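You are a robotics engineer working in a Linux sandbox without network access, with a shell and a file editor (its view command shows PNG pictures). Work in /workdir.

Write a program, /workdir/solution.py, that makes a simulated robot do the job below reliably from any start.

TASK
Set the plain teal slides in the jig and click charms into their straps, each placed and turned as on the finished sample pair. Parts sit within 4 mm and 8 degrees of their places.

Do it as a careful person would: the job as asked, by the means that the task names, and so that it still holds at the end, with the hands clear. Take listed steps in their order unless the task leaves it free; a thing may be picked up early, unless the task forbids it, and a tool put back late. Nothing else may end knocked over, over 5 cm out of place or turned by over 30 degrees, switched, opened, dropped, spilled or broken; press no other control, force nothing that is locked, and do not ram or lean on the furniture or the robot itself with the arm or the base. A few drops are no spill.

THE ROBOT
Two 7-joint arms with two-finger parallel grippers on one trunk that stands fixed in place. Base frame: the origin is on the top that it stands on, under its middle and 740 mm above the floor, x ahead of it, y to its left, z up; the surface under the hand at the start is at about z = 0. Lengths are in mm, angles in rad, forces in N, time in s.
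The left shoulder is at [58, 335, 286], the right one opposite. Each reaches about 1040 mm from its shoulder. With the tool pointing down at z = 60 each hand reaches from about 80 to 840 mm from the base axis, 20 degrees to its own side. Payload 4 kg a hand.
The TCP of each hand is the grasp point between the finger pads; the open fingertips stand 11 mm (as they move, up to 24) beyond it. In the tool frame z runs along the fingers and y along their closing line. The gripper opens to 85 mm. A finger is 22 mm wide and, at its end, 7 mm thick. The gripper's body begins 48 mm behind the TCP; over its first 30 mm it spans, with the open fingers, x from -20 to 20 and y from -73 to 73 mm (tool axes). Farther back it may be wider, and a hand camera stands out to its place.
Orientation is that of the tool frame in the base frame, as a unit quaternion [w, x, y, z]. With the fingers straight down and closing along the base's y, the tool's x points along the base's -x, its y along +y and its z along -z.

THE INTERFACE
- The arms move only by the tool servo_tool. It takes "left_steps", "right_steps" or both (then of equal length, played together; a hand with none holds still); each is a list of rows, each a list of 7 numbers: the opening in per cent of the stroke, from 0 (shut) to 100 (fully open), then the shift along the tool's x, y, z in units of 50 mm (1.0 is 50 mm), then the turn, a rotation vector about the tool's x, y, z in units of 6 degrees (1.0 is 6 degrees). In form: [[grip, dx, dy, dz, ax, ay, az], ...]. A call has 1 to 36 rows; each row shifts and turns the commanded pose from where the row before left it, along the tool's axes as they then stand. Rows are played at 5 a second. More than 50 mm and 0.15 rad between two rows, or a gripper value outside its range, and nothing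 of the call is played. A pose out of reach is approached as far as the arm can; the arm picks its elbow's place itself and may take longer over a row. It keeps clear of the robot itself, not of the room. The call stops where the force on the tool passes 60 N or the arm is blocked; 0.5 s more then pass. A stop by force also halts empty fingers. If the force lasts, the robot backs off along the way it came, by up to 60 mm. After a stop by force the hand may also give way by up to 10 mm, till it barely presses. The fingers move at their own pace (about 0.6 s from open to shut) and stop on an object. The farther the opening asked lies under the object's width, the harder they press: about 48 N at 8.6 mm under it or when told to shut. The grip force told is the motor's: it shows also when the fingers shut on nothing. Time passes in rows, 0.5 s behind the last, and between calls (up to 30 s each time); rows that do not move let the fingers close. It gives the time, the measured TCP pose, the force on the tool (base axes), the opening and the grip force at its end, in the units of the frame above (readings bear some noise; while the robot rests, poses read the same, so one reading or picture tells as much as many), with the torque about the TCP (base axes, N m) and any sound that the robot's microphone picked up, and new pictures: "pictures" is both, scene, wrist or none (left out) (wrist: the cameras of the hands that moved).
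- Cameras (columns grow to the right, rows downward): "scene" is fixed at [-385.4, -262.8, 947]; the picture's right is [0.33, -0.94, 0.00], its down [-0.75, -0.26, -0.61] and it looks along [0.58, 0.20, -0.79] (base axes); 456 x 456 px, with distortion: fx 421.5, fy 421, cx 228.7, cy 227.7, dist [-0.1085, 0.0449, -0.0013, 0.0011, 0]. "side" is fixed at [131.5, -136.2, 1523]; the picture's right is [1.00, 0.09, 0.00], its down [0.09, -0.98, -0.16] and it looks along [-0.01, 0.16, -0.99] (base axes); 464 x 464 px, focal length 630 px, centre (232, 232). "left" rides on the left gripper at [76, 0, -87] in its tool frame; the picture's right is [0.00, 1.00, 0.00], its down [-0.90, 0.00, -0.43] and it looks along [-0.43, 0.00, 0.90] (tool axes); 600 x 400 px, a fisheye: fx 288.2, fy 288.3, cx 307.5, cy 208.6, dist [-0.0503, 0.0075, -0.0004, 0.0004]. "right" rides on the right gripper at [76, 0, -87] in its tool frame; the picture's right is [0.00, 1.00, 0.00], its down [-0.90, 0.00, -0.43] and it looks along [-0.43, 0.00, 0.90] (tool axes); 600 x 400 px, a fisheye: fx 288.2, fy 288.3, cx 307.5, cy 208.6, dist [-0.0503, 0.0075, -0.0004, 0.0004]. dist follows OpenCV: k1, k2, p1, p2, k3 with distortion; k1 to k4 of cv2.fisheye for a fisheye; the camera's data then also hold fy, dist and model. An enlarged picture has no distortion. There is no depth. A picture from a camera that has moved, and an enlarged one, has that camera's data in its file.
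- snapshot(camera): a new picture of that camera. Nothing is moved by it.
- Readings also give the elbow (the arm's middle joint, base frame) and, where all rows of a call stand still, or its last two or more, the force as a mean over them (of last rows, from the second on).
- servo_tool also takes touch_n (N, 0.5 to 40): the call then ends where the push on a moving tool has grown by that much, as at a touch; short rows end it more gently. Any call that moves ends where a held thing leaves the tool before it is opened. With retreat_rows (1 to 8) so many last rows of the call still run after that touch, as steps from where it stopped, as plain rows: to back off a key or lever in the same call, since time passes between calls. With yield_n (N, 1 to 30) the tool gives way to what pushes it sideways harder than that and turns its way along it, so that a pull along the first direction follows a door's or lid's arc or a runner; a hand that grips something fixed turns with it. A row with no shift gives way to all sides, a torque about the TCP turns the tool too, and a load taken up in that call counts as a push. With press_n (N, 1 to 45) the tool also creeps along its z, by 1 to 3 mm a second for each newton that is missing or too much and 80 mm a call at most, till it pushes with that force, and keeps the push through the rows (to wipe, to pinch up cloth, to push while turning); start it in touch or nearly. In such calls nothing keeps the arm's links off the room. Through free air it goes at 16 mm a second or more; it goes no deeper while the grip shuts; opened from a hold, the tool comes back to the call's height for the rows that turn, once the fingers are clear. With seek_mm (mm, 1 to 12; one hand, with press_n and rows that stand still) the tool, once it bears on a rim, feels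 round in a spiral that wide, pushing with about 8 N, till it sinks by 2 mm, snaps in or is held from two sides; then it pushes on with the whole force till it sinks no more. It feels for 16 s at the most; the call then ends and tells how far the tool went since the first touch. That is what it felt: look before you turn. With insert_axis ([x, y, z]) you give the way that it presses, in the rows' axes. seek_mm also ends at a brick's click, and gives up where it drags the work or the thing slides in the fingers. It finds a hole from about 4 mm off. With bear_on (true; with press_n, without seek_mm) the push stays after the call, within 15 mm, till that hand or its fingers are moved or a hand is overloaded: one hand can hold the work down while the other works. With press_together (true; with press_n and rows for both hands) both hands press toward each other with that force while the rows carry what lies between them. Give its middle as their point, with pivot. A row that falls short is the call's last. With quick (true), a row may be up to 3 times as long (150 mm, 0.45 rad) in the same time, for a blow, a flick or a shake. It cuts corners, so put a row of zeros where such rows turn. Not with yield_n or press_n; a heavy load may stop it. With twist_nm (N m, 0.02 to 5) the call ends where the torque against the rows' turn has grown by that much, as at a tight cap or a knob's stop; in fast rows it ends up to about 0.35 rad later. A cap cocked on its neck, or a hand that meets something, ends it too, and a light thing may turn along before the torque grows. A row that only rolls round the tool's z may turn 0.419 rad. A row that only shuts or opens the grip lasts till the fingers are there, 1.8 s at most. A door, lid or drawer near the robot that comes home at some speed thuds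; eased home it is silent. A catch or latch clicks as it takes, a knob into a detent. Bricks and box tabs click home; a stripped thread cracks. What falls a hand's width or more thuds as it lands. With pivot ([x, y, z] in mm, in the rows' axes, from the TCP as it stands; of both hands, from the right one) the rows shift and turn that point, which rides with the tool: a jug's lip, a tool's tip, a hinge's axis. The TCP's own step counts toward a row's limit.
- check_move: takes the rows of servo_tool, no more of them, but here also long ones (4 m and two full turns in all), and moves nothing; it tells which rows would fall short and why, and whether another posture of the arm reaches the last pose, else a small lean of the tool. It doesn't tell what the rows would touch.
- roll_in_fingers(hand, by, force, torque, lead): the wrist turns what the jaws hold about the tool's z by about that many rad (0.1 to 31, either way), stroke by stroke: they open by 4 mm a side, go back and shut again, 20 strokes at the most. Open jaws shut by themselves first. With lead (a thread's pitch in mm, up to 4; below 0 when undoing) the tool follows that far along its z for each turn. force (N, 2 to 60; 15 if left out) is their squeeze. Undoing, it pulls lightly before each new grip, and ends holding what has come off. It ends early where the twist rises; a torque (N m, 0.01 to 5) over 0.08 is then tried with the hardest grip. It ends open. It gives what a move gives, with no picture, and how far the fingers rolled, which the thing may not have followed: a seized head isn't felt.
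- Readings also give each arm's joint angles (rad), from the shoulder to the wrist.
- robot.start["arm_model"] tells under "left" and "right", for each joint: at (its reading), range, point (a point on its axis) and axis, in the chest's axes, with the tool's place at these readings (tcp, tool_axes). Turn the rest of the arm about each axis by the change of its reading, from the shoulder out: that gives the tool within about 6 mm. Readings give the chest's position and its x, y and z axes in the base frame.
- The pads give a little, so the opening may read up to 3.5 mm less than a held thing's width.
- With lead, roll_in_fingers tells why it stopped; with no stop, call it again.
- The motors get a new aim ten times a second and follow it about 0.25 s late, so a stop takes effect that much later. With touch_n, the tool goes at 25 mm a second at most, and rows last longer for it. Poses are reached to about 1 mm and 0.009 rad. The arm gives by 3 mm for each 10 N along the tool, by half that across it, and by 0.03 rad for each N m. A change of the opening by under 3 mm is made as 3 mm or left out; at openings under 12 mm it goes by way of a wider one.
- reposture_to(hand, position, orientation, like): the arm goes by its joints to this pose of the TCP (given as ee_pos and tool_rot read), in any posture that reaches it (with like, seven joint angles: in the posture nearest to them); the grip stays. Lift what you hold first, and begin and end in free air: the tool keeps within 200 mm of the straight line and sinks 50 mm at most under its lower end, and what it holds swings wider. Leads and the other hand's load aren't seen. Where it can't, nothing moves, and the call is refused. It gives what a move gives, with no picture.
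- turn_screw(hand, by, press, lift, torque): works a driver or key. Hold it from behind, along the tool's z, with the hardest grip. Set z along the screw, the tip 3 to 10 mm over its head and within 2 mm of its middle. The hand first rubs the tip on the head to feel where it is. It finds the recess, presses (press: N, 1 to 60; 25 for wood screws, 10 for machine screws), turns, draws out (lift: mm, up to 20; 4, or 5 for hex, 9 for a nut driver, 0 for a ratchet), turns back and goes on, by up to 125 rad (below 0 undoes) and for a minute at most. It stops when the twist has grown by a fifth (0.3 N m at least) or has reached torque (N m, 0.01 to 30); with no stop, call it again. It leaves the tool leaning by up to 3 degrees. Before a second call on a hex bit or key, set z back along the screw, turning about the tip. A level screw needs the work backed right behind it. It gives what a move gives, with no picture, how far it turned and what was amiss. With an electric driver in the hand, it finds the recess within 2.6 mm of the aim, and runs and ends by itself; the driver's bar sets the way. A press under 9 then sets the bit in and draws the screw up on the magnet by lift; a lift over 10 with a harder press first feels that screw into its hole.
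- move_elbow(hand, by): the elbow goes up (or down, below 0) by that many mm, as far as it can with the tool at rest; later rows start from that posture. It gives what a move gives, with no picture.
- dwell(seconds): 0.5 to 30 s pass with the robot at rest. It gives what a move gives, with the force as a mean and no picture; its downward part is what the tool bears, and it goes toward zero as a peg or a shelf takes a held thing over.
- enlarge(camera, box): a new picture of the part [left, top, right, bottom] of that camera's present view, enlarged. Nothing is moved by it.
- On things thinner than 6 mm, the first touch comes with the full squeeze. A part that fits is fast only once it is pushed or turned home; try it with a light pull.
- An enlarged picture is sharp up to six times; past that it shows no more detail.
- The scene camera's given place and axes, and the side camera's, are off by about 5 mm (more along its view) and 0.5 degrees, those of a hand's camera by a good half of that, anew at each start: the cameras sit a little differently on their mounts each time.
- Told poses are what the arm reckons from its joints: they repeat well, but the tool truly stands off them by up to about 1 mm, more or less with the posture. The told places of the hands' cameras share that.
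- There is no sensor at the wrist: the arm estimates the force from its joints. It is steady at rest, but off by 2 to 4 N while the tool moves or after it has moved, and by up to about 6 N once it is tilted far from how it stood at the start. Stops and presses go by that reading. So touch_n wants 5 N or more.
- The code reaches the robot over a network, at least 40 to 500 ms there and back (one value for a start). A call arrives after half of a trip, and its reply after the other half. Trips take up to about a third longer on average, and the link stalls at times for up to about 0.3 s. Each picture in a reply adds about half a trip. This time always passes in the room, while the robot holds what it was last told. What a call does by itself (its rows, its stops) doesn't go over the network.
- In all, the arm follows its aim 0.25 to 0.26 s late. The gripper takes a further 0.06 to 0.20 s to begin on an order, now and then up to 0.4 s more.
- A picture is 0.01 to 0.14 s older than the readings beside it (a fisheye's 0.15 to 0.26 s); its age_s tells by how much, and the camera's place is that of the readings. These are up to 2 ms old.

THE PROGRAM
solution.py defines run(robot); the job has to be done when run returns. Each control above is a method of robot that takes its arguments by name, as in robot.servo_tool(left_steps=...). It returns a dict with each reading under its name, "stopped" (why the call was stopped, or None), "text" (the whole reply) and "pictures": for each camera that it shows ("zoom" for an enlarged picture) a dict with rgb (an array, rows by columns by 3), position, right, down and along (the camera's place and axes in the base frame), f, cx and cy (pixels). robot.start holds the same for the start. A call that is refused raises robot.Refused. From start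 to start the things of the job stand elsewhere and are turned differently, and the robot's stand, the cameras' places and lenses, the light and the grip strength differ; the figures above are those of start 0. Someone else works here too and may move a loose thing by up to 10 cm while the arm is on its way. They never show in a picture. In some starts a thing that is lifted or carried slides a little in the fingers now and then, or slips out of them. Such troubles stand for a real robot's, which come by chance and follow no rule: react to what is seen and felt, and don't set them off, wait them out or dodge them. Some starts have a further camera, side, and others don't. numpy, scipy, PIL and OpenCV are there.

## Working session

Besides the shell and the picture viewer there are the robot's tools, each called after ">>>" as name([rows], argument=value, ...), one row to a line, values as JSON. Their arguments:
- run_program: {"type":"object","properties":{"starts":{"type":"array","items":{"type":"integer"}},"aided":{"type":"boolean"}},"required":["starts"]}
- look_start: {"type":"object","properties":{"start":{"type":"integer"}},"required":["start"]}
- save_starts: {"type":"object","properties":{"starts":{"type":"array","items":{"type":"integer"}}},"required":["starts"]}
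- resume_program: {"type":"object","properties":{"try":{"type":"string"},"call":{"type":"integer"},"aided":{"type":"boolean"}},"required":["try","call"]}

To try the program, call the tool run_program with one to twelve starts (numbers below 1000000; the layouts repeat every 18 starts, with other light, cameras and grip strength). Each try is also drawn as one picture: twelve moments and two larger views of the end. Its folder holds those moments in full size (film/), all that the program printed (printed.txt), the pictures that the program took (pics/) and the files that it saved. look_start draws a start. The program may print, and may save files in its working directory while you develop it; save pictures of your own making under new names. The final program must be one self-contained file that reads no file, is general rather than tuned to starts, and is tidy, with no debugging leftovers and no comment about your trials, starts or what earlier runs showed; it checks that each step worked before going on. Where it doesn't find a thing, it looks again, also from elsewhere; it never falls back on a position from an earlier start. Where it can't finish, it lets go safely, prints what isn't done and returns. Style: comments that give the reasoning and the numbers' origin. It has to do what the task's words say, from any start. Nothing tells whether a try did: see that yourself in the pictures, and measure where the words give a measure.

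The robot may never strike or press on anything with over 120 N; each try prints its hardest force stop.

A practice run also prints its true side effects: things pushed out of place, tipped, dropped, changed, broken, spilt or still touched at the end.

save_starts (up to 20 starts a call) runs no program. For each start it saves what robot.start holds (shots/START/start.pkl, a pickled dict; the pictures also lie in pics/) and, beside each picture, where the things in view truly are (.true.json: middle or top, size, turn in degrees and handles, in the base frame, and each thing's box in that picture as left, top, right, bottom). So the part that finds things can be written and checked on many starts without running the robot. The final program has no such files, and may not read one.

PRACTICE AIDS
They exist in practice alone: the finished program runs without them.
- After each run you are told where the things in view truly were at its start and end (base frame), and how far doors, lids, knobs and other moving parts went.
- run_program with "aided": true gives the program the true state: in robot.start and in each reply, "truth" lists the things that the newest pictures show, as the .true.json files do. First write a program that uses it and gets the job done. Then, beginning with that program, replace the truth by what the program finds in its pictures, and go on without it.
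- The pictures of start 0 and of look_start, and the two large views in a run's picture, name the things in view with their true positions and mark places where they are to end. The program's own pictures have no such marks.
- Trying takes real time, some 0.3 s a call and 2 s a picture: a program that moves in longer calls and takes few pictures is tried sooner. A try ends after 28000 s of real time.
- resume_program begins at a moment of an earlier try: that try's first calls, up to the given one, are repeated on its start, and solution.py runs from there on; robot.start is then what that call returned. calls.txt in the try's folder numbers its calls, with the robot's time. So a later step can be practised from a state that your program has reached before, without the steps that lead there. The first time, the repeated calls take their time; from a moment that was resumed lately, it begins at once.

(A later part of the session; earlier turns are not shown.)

```bash
cd /workdir && ls dev && wc -l dev/p*.py dev/d_dev.py && cat dev/full.sh && cat dev/p1_geom.py dev/p2_parts.py
```

```text
calls.py
cues.py
d_dev.py
d_log.py
d_truth.py
dbg.py
ed.py
fake.py
full.sh
h.py
he_left.pkl
he_right.pkl
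mk.sh
p1_geom.py
p2_parts.py
p3_vision.py
p4_motion.py
p5_things.py
p6_survey.py
p7_plan.py
p8_job.py
rv.py
sim.py
sims.sh
tab.py
v.py
w.py
wide.py
x1.py
x10.py
x11.py
x12.py
x2.py
x3.py
x4.py
x5.py
x6.py
x7.py
x8.py
x9.py
x_base.py
x_kin.py
   127 dev/p1_geom.py
   194 dev/p2_parts.py
   197 dev/p3_vision.py
   529 dev/p4_motion.py
   123 dev/p5_things.py
   262 dev/p6_survey.py
   186 dev/p7_plan.py
   395 dev/p8_job.py
    41 dev/d_dev.py
  2054 total
#!/bin/bash
/workdir/dev/mk.sh p1_geom.py p2_parts.py p3_vision.py p4_motion.py p5_things.py p6_survey.py p7_plan.py p8_job.py d_dev.py
import re
from collections import namedtuple
from contextlib import nullcontext, suppress
from functools import cached_property, lru_cache, reduce
from itertools import chain, islice, product

import cv2
import numpy as np
from numpy.lib.stride_tricks import sliding_window_view
from scipy.ndimage import gaussian_filter1d, maximum_filter1d
from scipy.spatial.distance import cdist
from scipy.spatial.transform import Rotation, Slerp

# ---------------------------------------------------------------------------------------------
# Geometry.  Lengths are in mm.  A pose is a 4 x 4 matrix; most helpers also take stacks of them.
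# ---------------------------------------------------------------------------------------------

EX, EY, EZ = np.eye(3)
rad, deg = np.radians, np.degrees


def norm(v):
    return np.linalg.norm(v, axis=-1)


def unit(v):
    return v / np.maximum(norm(v), 1e-9)[..., None]


def turn(axis, angle):
    """Rotation matrices."""
    K = np.cross(np.eye(3), unit(np.asarray(axis, float))[..., None, :])
    a = np.asarray(angle, float)[..., None, None]
    return np.eye(3) + np.sin(a) * K + (1 - np.cos(a)) * (K @ K)


def pose_of(R=np.eye(3), p=(0, 0, 0)):
    p = np.asarray(p, float)
    T = np.zeros(np.broadcast_shapes(R.shape[:-2], p.shape[:-1]) + (4, 4))
    T[..., :3, :3], T[..., :3, 3], T[..., 3, 3] = R, p, 1
    return T


def shift(x, y, z):
    return pose_of(p=(x, y, z))


def flat_pose(x, y, z, yaw):
    return pose_of(turn(EZ, yaw), (x, y, z))


def rot(T):
    return T[..., :3, :3]


def pos(T):
    return T[..., :3, 3]


def inv(T):
    return np.linalg.inv(T)


def carry(T, points):
    """Points (n x 3) taken from a pose's own frame to the frame that it is given in."""
    return points @ np.swapaxes(rot(T), -1, -2) + pos(T)[..., None, :]


def moved(T, by):
    return pose_of(rot(T), pos(T) + by)


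def rotvec(R):
    return Rotation.from_matrix(R).as_rotvec()


def from_rotvec(v):
    return Rotation.from_rotvec(v).as_matrix()


def yaw_of(T):
    return np.arctan2(T[..., 1, 0], T[..., 0, 0])


def wrap(angle, period=2 * np.pi):
    return (angle + period / 2) % period - period / 2


def grid(*axes):
    return np.stack(np.meshgrid(*axes, indexing="ij"), -1).reshape(-1, len(axes))


def at_height(xy, z):
    return np.column_stack([xy, np.broadcast_to(z, len(xy))])


def circle(radius, centre=(0, 0), n=48):
    a = np.arange(n) * 2 * np.pi / n
    return np.column_stack([np.cos(a), np.sin(a)]) * radius + centre


def along(line, step, closed=True):
    """Evenly spaced points on a polyline, and its direction at each."""
    line = np.asarray(line, float)
    if closed:
        line = np.vstack([line, line[:1]])
    run = np.r_[0, np.cumsum(norm(np.diff(line, axis=0)))]
    n = max(1, round(run[-1] / step))
    s = (np.arange(n) + 0.5) * run[-1] / n

    def point(at):
        return np.column_stack([np.interp(at, run, c) for c in line.T])

    return point(s), unit(point(s + step / 4) - point(s - step / 4))


def edges_of(lines, step, closed=True):
    """Several polylines as one array of rows [x, y, z, direction]."""
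    return np.vstack([np.hstack(along(line, step, closed)) for line in lines])


def box_distance(points, low, high):
    """Signed distance of points from an axis-parallel box."""
    d = np.maximum(np.asarray(low) - points, points - np.asarray(high))
    return norm(np.maximum(d, 0)) + np.minimum(d.max(-1), 0)


# ---------------------------------------------------------------------------------------------
# The gripper and the parts.  Sizes are from the robot's description, or were measured on
# enlarged pictures from the hand cameras.
# ---------------------------------------------------------------------------------------------

STROKE = 85.0       # the gripper's widest opening
PAD_HALF = 11.0     # half a finger's width
DOWN = np.diag([-1.0, 1.0, -1.0])   # fingers straight down, closing along the base's y


def fingertip(gap):
    """How far the tips stand beyond the TCP: they swing on 57.5 mm links, from 11 to 24.5 mm."""
    return np.sqrt(57.5 ** 2 - (gap / 2 - 5.5) ** 2) - 33


def gripper_boxes(gap):
    """The hand as boxes (low corner, high corner) in the tool frame; the first four are thin."""
    h, tip = gap / 2, fingertip(gap)
    finger = [((-PAD_HALF, h, tip - 37.5), (PAD_HALF, h + 7.5, tip)),     # pad
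              ((-7.5, h + 6, tip - 40), (7.5, h + 13.5, tip - 6)),        # its backing
              ((-15, h + 1, tip - 60), (15, h + 33, tip - 39)),           # knuckle
              ((-20, min(h, 10), -92), (20, max(66, h + 33), -55))]       # links
    both = [box for (a, b) in finger
            for box in ((a, b), ((a[0], -b[1], a[2]), (b[0], -a[1], b[2])))]
    return np.array(both + [((-20, -42, -102), (20, 42, -48)),            # palm
                            ((-56, -17, -123), (-30, 17, -84)),           # connector
                            ((35, -15, -125), (98, 15, -83)),             # camera
                            ((30, -45, -170), (76, 45, -134))])           # wrist module


def box_skin(low, high, step):
    axes = [np.linspace(a, b, int(np.ceil((b - a) / step)) + 1) for a, b in zip(low, high)]
    points = grid(*axes)
    return points[box_distance(points, low, high) > -1e-6]


@lru_cache(maxsize=None)
def gripper_skin(gap):
    """Rows [x, y, z, margin] on the hand: the fingers need little room, the rest gets more."""
    boxes = gripper_boxes(gap)
    fingers = np.vstack([box_skin(*box, 5.5) for box in boxes[:4]])
    body = np.vstack([box_skin(*box, 17) for box in boxes[4:]]
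                     + [at_height(circle(38, n=14), z) for z in range(-102, -230, -25)])
    return np.vstack([at_height(fingers, 0), at_height(body, 4)])


def pad_edges(gap):
    """The edges of both pads that a hand's own camera sees sharply, in the tool frame."""
    h, tip, x = gap / 2, fingertip(gap), PAD_HALF
    lines = np.array([[(x, h + 1.54, tip - 36), (x, h + 1.54, tip - 6)],      # light strip, inside
                      [(x, h + 6.57, tip - 36), (x, h + 6.57, tip - 14)],     # and outside
                      [(x, h + 2, tip - 37.5), (x, h + 6, tip - 37.5)],       # its rear end
                      [(x - 1, h + 1, tip - 1.94), (x - 1, h + 6, tip - 1.94)],   # rounded tip
                      [(-x, h, tip - 34), (-x, h, tip - 6)]])                 # far edge
    return edges_of([*lines, *(lines * (1, -1, 1))], 0.7, closed=False)


def spikes(n, outer, inner):
    """A star's outline, with one point up."""
    return circle(1, n=2 * n)[:, ::-1] * np.tile([outer, inner], n)[:, None]


HEAD = 9.0          # thickness of a charm's head
PEG = 8.0           # length of the peg under it
PEG_RADIUS = 3.0    # it tapers to 1.8 mm over its last 2 mm
EMBLEM = 0.7        # the emblem stands this far out of the face
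MIDDLE = EZ * HEAD / 2


def sphere(n):
    """Evenly spread directions."""
    z, angle = np.linspace(-1, 1, 2 * n + 1)[1::2], np.arange(n) * np.pi * (3 - 5 ** 0.5)
    return at_height(np.column_stack([np.cos(angle), np.sin(angle)]) * np.sqrt(1 - z * z)[:, None], z)


SIGHTS = sphere(200)


class Outline:
    """A flat figure made of polygons, with a table of the signed distance from its border."""

    def __init__(self, pieces, half, scale, rounding=0.0):
        self.half, self.scale = half, scale     # the table's reach in mm, and its cells per mm
        cells = np.zeros((2 * half * scale + 1,) * 2, np.uint8)
        for piece in pieces:
            corners = np.round((np.array(piece) + half) * scale * 16).astype(np.int32)
            cv2.fillPoly(cells, [corners], 1, shift=4)
        if rounding:
            disc = cv2.getStructuringElement(cv2.MORPH_ELLIPSE, (2 * round(rounding * scale) + 1,) * 2)
            cells = cv2.morphologyEx(cells, cv2.MORPH_OPEN, disc)
        inside, outside = (cv2.distanceTransform(c, cv2.DIST_L2, 0) for c in (cells, 1 - cells))
        self.table = (outside - inside) / scale

    def border(self, level=0.0):
        """The line at that distance from the border, counter-clockwise."""
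        inside = (self.table < level).astype(np.uint8)
        contour = cv2.findContours(inside, cv2.RETR_EXTERNAL, cv2.CHAIN_APPROX_NONE)[0][0]
        return gaussian_filter1d(contour[::-1, 0] / self.scale - self.half, 2, 0, mode="wrap")

    def distance(self, xy):
        near = np.clip(xy, -self.half, self.half)
        cell = np.round((near + self.half) * self.scale).astype(int)
        return self.table[cell[..., 1], cell[..., 0]] + norm(xy - near)


class Shape:
    """A kind of charm.  Its frame: origin where the peg meets the head, z out of the face."""

    def __init__(self, name, pieces, emblem, symmetry, grips, rounding=0.0):
        self.name, self.symmetry, self.grips = name, symmetry, grips
        self.figure = Outline(pieces, 16, 20, rounding)
        self.outline = self.figure.border()
        self.rim, heading = along(self.outline, 0.2)
        heading = unit(np.roll(self.rim, -1, 0) - np.roll(self.rim, 1, 0))
        self.outward = heading[:, ::-1] * (1, -1)
        self.bend = np.arccos(np.clip(np.sum(np.roll(heading, 2, 0) * np.roll(heading, -2, 0), 1),
                                      -1, 1))
        self.corners = (self.bend > 0.9) & (self.bend == maximum_filter1d(self.bend, 9, mode="wrap"))
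        self.emblem = np.array(emblem)
        self.fixed_edges = np.vstack([
            edges_of([at_height(self.outline, z) for z in (0, HEAD)], 1.0),
            edges_of([at_height(self.emblem, HEAD + EMBLEM), at_height(circle(1.8), -PEG),
                      at_height(circle(PEG_RADIUS), 0)], 1.0)])
        self.skin = np.vstack([at_height(self.rim[::8], z) for z in (0, HEAD / 2, HEAD)]
                              + [at_height(circle(r, n=8), z)
                                 for r, z in ((1.8, -PEG), (PEG_RADIUS, 2 - PEG), (PEG_RADIUS, -3))]
                              + [at_height(self.emblem[::4], HEAD + EMBLEM)])

    def distance(self, points):
        """Signed distance (roughly) of points in the charm's frame from the charm."""
        xy, z = points[..., :2], points[..., 2]
        head = np.maximum(self.figure.distance(xy), np.abs(z - HEAD / 2) - HEAD / 2)
        radius = np.interp(z, (-PEG, 2 - PEG), (1.8, PEG_RADIUS))
        return np.minimum(head, np.maximum(norm(xy) - radius, np.abs(z + PEG / 2 - 1) - PEG / 2 - 1))

    def edges_from(self, eye):
        """Creases and outlines that can be seen from a point given in the charm's frame."""
        facing = np.sum(self.outward * (eye[:2] - self.rim), 1) > 0
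        upright = self.corners | ((facing != np.roll(facing, 1)) & (self.bend < 0.9))
        upright &= ~np.roll(upright, 1) & ~np.roll(upright, 2)
        walls = [(*xy, z, 0, 0, 1) for xy in self.rim[upright] for z in np.arange(1, HEAD)]
        side = np.cross(unit(eye * (1, 1, 0) + 1e-6), EZ)
        peg = edges_of([[s * 1.8 - PEG * EZ, s * PEG_RADIUS + (2 - PEG) * EZ, s * PEG_RADIUS]
                        for s in (side, -side)], 1.0, closed=False)
        e = np.vstack([self.fixed_edges, peg, np.reshape(walls, (-1, 6))])
        sight = unit(eye - e[:, :3])
        steps = np.array([0.5, 1, 1.7, 2.5, 3.5, 5, 6.5, 8, 10, 12, 14, 17, 20])
        clear = self.distance(e[:, None, :3] + sight[:, None] * steps[:, None]).min(1) > -0.17
        return e[clear & (norm(np.cross(sight, e[:, 3:])) > 0.3)]

    @cached_property
    def looks(self):
        """For each line of sight, 80 of the edges that it shows, about the head's middle."""
        seen = [self.edges_from(200 * sight) for sight in SIGHTS]
        picks = [e[np.linspace(0, len(e) - 1, 80).astype(int)] for e in seen]
        return np.array(picks) - np.r_[MIDDLE, 0, 0, 0]

    @cached_property
    def attitudes(self):
        """All ways in which it can be turned, 15 degrees apart."""
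        leans = np.array([turn(np.cross(EZ, sight), np.arccos(sight[2])) for sight in SIGHTS])
        spins = np.linspace(0, 2 * np.pi / self.symmetry, -(-24 // self.symmetry), endpoint=False)
        return (leans[:, None] @ turn(EZ, spins)).reshape(-1, 3, 3)

    def edges(self, view, pose):
        return self.edges_from(carry(inv(pose), view.eye[None])[0])


# Last come the closing lines (degrees from the charm's x) on which flat pads hold a head
# squarely, each with half the distance between the points that a pad touches there.  Where that
# is 0 the head is held between two bulges, which is less sure.
SHAPES = {shape.name: shape for shape in (
    Shape("heart", [circle(6.5, (5, 3.5)), circle(6.5, (-5, 3.5)),
                    [(0, -11.5), (10.6, 0.4), (0, 4), (-10.6, 0.4)]],
          spikes(4, 3.7, 1.35), 1, {0: 0, 41.7: 1, 90: 5, 138.3: 1}),
    Shape("flower", [circle(7.2)] + [circle(4.35, c) for c in circle(7.25, n=6)[:, ::-1]],
          circle(4.0), 6, {30 * k: 0 if k % 2 else 3.6 for k in range(6)}),
    Shape("star", [spikes(5, 14.15, 6.98)],
          circle(3.05), 5, {18 * k: 6.8 if k % 2 else 0 for k in range(10)}, rounding=1.2),
    Shape("fish", [circle(np.array([8.95, 7.1]), (2.5, 0)), [(-11.45, 6.35), (-11.45, -6.35), (-4, 0)]],
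          circle(1.9, (5.95, 1.75)), 1, {0: 1, 90: 1}))}

# A slide's frame: origin under its middle, x towards the toes.  The outline is that of the rim
# round the jig's left pocket, as rows [x, outer side, inner side]; a sole is 8.7 mm smaller.
RIM = np.array([(-116.4, 1, -1), (-114.7, 16.5, -15.5), (-110, 26.2, -25.3), (-102.5, 33.2, -32.2),
                (-88, 39.2, -38.3), (-72, 41.4, -40.5), (-44, 41.4, -39.9), (-27, 43.7, -40.8),
                (0, 47.6, -45.3), (23, 50.2, -49.4), (50, 51.1, -51.2), (75, 47.7, -49.4),
                (90, 42, -44.6), (100, 35.2, -38.8), (110, 23.5, -27.8), (114, 14, -19), (116.2, 0, -4)])
FOOT = Outline([np.vstack([RIM[:, :2], RIM[::-1, ::2]])], 125, 4)
SOLE = -8.7
STRAP_TOP = 60.0
STRAP_ENDS = (-2.3, 68.5)
HOLES = at_height(grid((15, 51), (-15, 15)), STRAP_TOP)
HOLE_RADIUS = 3.35
```

```bash
cd /workdir && cat dev/p3_vision.py
```

```text
# ---------------------------------------------------------------------------------------------
# Pictures
# ---------------------------------------------------------------------------------------------

def camera_pose(picture):
    axes = np.column_stack([picture[k] for k in ("right", "down", "along")])
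    return pose_of(Rotation.from_matrix(axes).as_matrix(), picture["position"])


class View:
    """An enlarged (so undistorted) picture, with the pose of the camera that took it."""

    def __init__(self, picture, pose):
        self.rgb = cv2.GaussianBlur(picture["rgb"].astype(np.float32), (0, 0), 0.7)
        self.f, self.centre = picture["f"], np.array([picture["cx"], picture["cy"]]) - 0.5
        self.pose = pose

    @property
    def eye(self):
        return pos(self.pose)

    def pixel(self, points):
        local = (points - self.eye) @ rot(self.pose)
        return local[..., :2] / np.maximum(local[..., 2:], 1e-3) * self.f + self.centre

    def ray(self, pixel):
        return unit(rot(self.pose) @ np.r_[pixel - self.centre, self.f])

    def shows(self, points):
        uv = self.pixel(points)
        return np.all((uv > 2) & (uv < np.array(self.rgb.shape[1::-1]) - 3), -1)

    def colours(self, points):
        """The picture's colours at a two-dimensional array of points."""
        uv = self.pixel(points).astype(np.float32)
        return cv2.remap(self.rgb, uv[..., 0], uv[..., 1], cv2.INTER_LINEAR,
                         borderMode=cv2.BORDER_REPLICATE)

    @cached_property
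    def white(self):
        """The table's colour; in a wide view, that is most of what is light."""
        sound = self.rgb[self.rgb.max(2) < 250]     # burnt-out spots have lost their colour
        return np.median(sound[sound.min(1) >= np.percentile(sound.min(1), 60)], 0)

    def hsv(self, points):
        """Hue (-60 to 300 degrees), saturation and brightness, measured against the table."""
        rgb = self.colours(points) / self.white * self.shows(points)[..., None]
        hue, saturation, brightness = cv2.split(cv2.cvtColor(rgb.astype(np.float32), cv2.COLOR_RGB2HSV))
        return (hue + 60) % 360 - 60, saturation, brightness


class EdgeMap:
    """How near each spot of a picture is to an edge, for eight directions, in coarse cells."""

    BORDER = 12     # empty cells round it, so that shifted outlines stay inside

    def __init__(self, view, cell):
        self.view, self.cell = view, cell       # cell: in pixels
        fine = cv2.resize(view.rgb, None, fx=3 / cell, fy=3 / cell, interpolation=cv2.INTER_AREA)
        gx, gy = (cv2.Scharr(fine, cv2.CV_32F, *d) / 16 for d in ((1, 0), (0, 1)))
        xx, xy, yy = (np.mean(a * b, 2) for a, b in ((gx, gx), (gx, gy), (gy, gy)))
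        strength = np.hypot(xx - yy, 2 * xy)
        angle, strength = np.arctan2(2 * xy, xx - yy) + np.pi, strength / (strength + 9 ** 2)
        layers = []
        for k in range(8):
            layer = strength * np.maximum(np.cos(angle - k * np.pi / 4), 0) ** 2
            layer = cv2.GaussianBlur(cv2.dilate(layer, np.ones((3, 3))), (0, 0), 1.2)
            layers.append(np.pad(layer[1::3, 1::3], self.BORDER))
        self.layers = np.array(layers, np.float32)

    def match(self, points, directions, reach):
        """Slides each set of edges by up to reach cells; gives its best score and shift (px)."""
        uv = self.view.pixel(points)
        du, dv = np.moveaxis(self.view.pixel(points + directions) - uv, -1, 0)
        layer = np.round(np.arctan2(dv, du) * 8 / np.pi).astype(int) % 8
        width = 2 * reach + 1
        windows = sliding_window_view(self.layers, (width, width), (1, 2))
        corner = np.floor((uv + 0.5) / self.cell).astype(int) + self.BORDER - reach
        u, v = np.moveaxis(np.clip(corner, 0, np.array(windows.shape[2:0:-1]) - 1), -1, 0)
        total = sum(windows[layer[:, i], v[:, i], u[:, i]] for i in range(u.shape[1]))
        total = total.reshape(len(points), -1) / u.shape[1]
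        best = total.argmax(1)
        return total.max(1), (np.column_stack([best % width, best // width]) - reach) * self.cell


def meeting_point(views, pixels):
    """The point nearest to one ray from each view."""
    across = [np.eye(3) - np.outer(ray, ray) for ray in map(View.ray, views, pixels)]
    return np.linalg.solve(sum(across), sum(a @ view.eye for a, view in zip(across, views)))


def find_edges(view, points, directions, reach):
    """Looks across each expected edge for a step in colour, up to reach mm away.

    Returns the direction searched, the step's offset along it, and its contrast in grey levels.
    """
    across = unit(np.cross(points - view.eye, directions))
    pixel = np.median(norm(points - view.eye)) / view.f
    step = max(reach / 10, 0.7 * pixel)
    n = max(3, round(reach / step))
    s = np.arange(-n - 1, n + 2) * step
    line = points[:, None] + across[:, None] * s[:, None]
    profile = sum(view.colours(line + directions[:, None] * k * step) for k in (-1.5, 0, 1.5)) / 3
    contrast = norm(profile[:, 2:] - profile[:, :-2]) / 3 ** 0.5
    peak = (contrast[:, 1:-1] >= contrast[:, :-2]) & (contrast[:, 1:-1] >= contrast[:, 2:])
    nearness = np.exp(-(s[2:-2] / (n * step)) ** 2)
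    k = np.argmax(peak * contrast[:, 1:-1] / (contrast[:, 1:-1] + 15) * nearness, 1) + 1
    i = np.arange(len(points))
    a, b, c = contrast[i, k - 1], contrast[i, k], contrast[i, k + 1]
    offset = s[k + 1] + step * np.clip((c - a) / np.maximum(4 * b - 2 * a - 2 * c, 1e-6), -1, 1)
    return across, offset, b * peak[i, k - 1] * view.shows(points)


def fit_pose(edges, views, pose, reaches, doubt=(20, 1.0), prior=None):
    """Moves a pose until the thing's edges lie on those in the pictures.

    edges(view, pose) gives the edges that this view should show, in the thing's frame.  The
    search narrows by reaches (mm).  doubt is how far the prior pose may be off (mm, rad; one
    number each, or one per axis).  Returns the pose and the share of the edges that was found.
    """
    prior = pose if prior is None else prior
    stiffness = np.r_[np.ones(3) / np.square(doubt[0]), np.ones(3) / np.square(doubt[1])]
    share = 0.0
    for reach in reaches:
        rows, offsets, weights = [], [], []
        for view in views:
            e = edges(view, pose)
            if len(e) < 4:
                continue
            points = carry(pose, e[:, :3])
            across, offset, contrast = find_edges(view, points, e[:, 3:] @ rot(pose).T, reach)
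            rows.append(np.hstack([across, np.cross(points - pos(pose), across)]))
            offsets.append(offset)
            weights.append(contrast ** 2 / (contrast ** 2 + 5 ** 2))    # grain gives 1 to 3 levels
        if not rows:
            return pose, 0.0
        J, b, w0 = np.vstack(rows), np.concatenate(offsets), np.concatenate(weights)
        back = np.r_[pos(prior) - pos(pose), rotvec(rot(prior) @ rot(pose).T)]
        x = np.zeros(6)
        for scale in reach * np.array([0.8, 0.4, 0.3]):
            w = w0 / (1 + ((b - J @ x) / scale) ** 2) ** 2 / max(scale, 0.3) ** 2
            x = np.linalg.solve(J.T * w @ J + np.diag(stiffness), J.T @ (w * b) + stiffness * back)
        share = np.mean((w0 > 0.4) & (np.abs(b - J @ x) < reach / 2))
        pose = pose_of(from_rotvec(x[3:]) @ rot(pose), pos(pose) + x[:3])
    return pose, share


def mount_error(view, gap):
    """Where a hand's camera really sits, from how it sees its own pads; and how well they fit.

    The view has the camera's told pose in the tool frame.  That is off by some millimetres, most
    of all along the line of sight.
    """
    edges, near = pad_edges(gap), EdgeMap(view, view.f / 130)
    offsets = grid(*[np.arange(-n, n + 0.1, step) for n, step in ((8, 0.8), (8, 0.8), (16, 2))])
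    offsets = offsets @ rot(view.pose).T
    score = near.match(edges[::2, :3] + offsets[:, None], edges[::2, 3:], 0)[0]
    fits = [fit_pose(lambda *_: edges, [view], shift(*offset), (1, 0.6, 0.4, 0.4), (6, 0.008), np.eye(4))
            for offset in offsets[np.argsort(-score)[:12]]]
    pads, share = max(fits, key=lambda fit: fit[1])
    return inv(pads @ view.pose) @ view.pose, share


def search_flat(edges, view, centre, z):
    """Tries a thing that stands level at height z at all turns near a point; the best fit first."""
    yaws = rad(np.arange(0, 360, 3))
    poses = flat_pose(*centre[:2], z, yaws)
    e, distance = edges(view, poses[0]), norm(view.eye - centre)
    near = EdgeMap(view, 3 * view.f / distance)
    score, by = near.match(carry(poses, e[:, :3]), carry(pose_of(rot(poses)), e[:, 3:]), 8)
    fits = []
    for _ in range(4):
        i = np.argmax(score)
        ray = view.ray(view.pixel(centre) + by[i])
        pose = moved(poses[i], view.eye + ray * (centre - view.eye)[2] / ray[2] - centre)
        fits.append(fit_pose(edges, [view], pose, (6, 4, 2.5, 1.5, 1.5), ((20, 20, 0.01), (1e-4, 1e-4, 0.2))))
        score[np.abs(wrap(yaws - yaws[i])) < rad(12)] = 0
    return sorted(fits, key=lambda fit: -fit[1])


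def search_charm(shape, views, centre, upright=False):
    """Tries a shape in all attitudes within 8 mm of a point; gives the likeliest fits."""
    R, total, spots = shape.attitudes, 0, []
    if upright:
        R = turn(EZ, rad(np.arange(0, 360, 10)))
    for view in views:
        e = shape.looks[np.argmax((view.eye - centre) @ R @ SIGHTS.T, 1)]
        near = EdgeMap(view, view.f / norm(view.eye - centre))
        score, by = near.match(carry(pose_of(R, centre), e[..., :3]), carry(pose_of(R), e[..., 3:]), 8)
        total, spots = total + score, spots + [by + view.pixel(centre)]
    fits = []
    for _ in range(2 if upright else 8):
        i = np.argmax(total)
        pose = pose_of(R[i], meeting_point(views, [spot[i] for spot in spots]) - R[i] @ MIDDLE)
        fits.append(fit_pose(shape.edges, views, pose, (2.5, 1.5, 1, 0.6)))
        total[np.einsum("nij,ij->n", R, R[i]) > 1 + 2 * np.cos(rad(25))] = 0
    return fits
```

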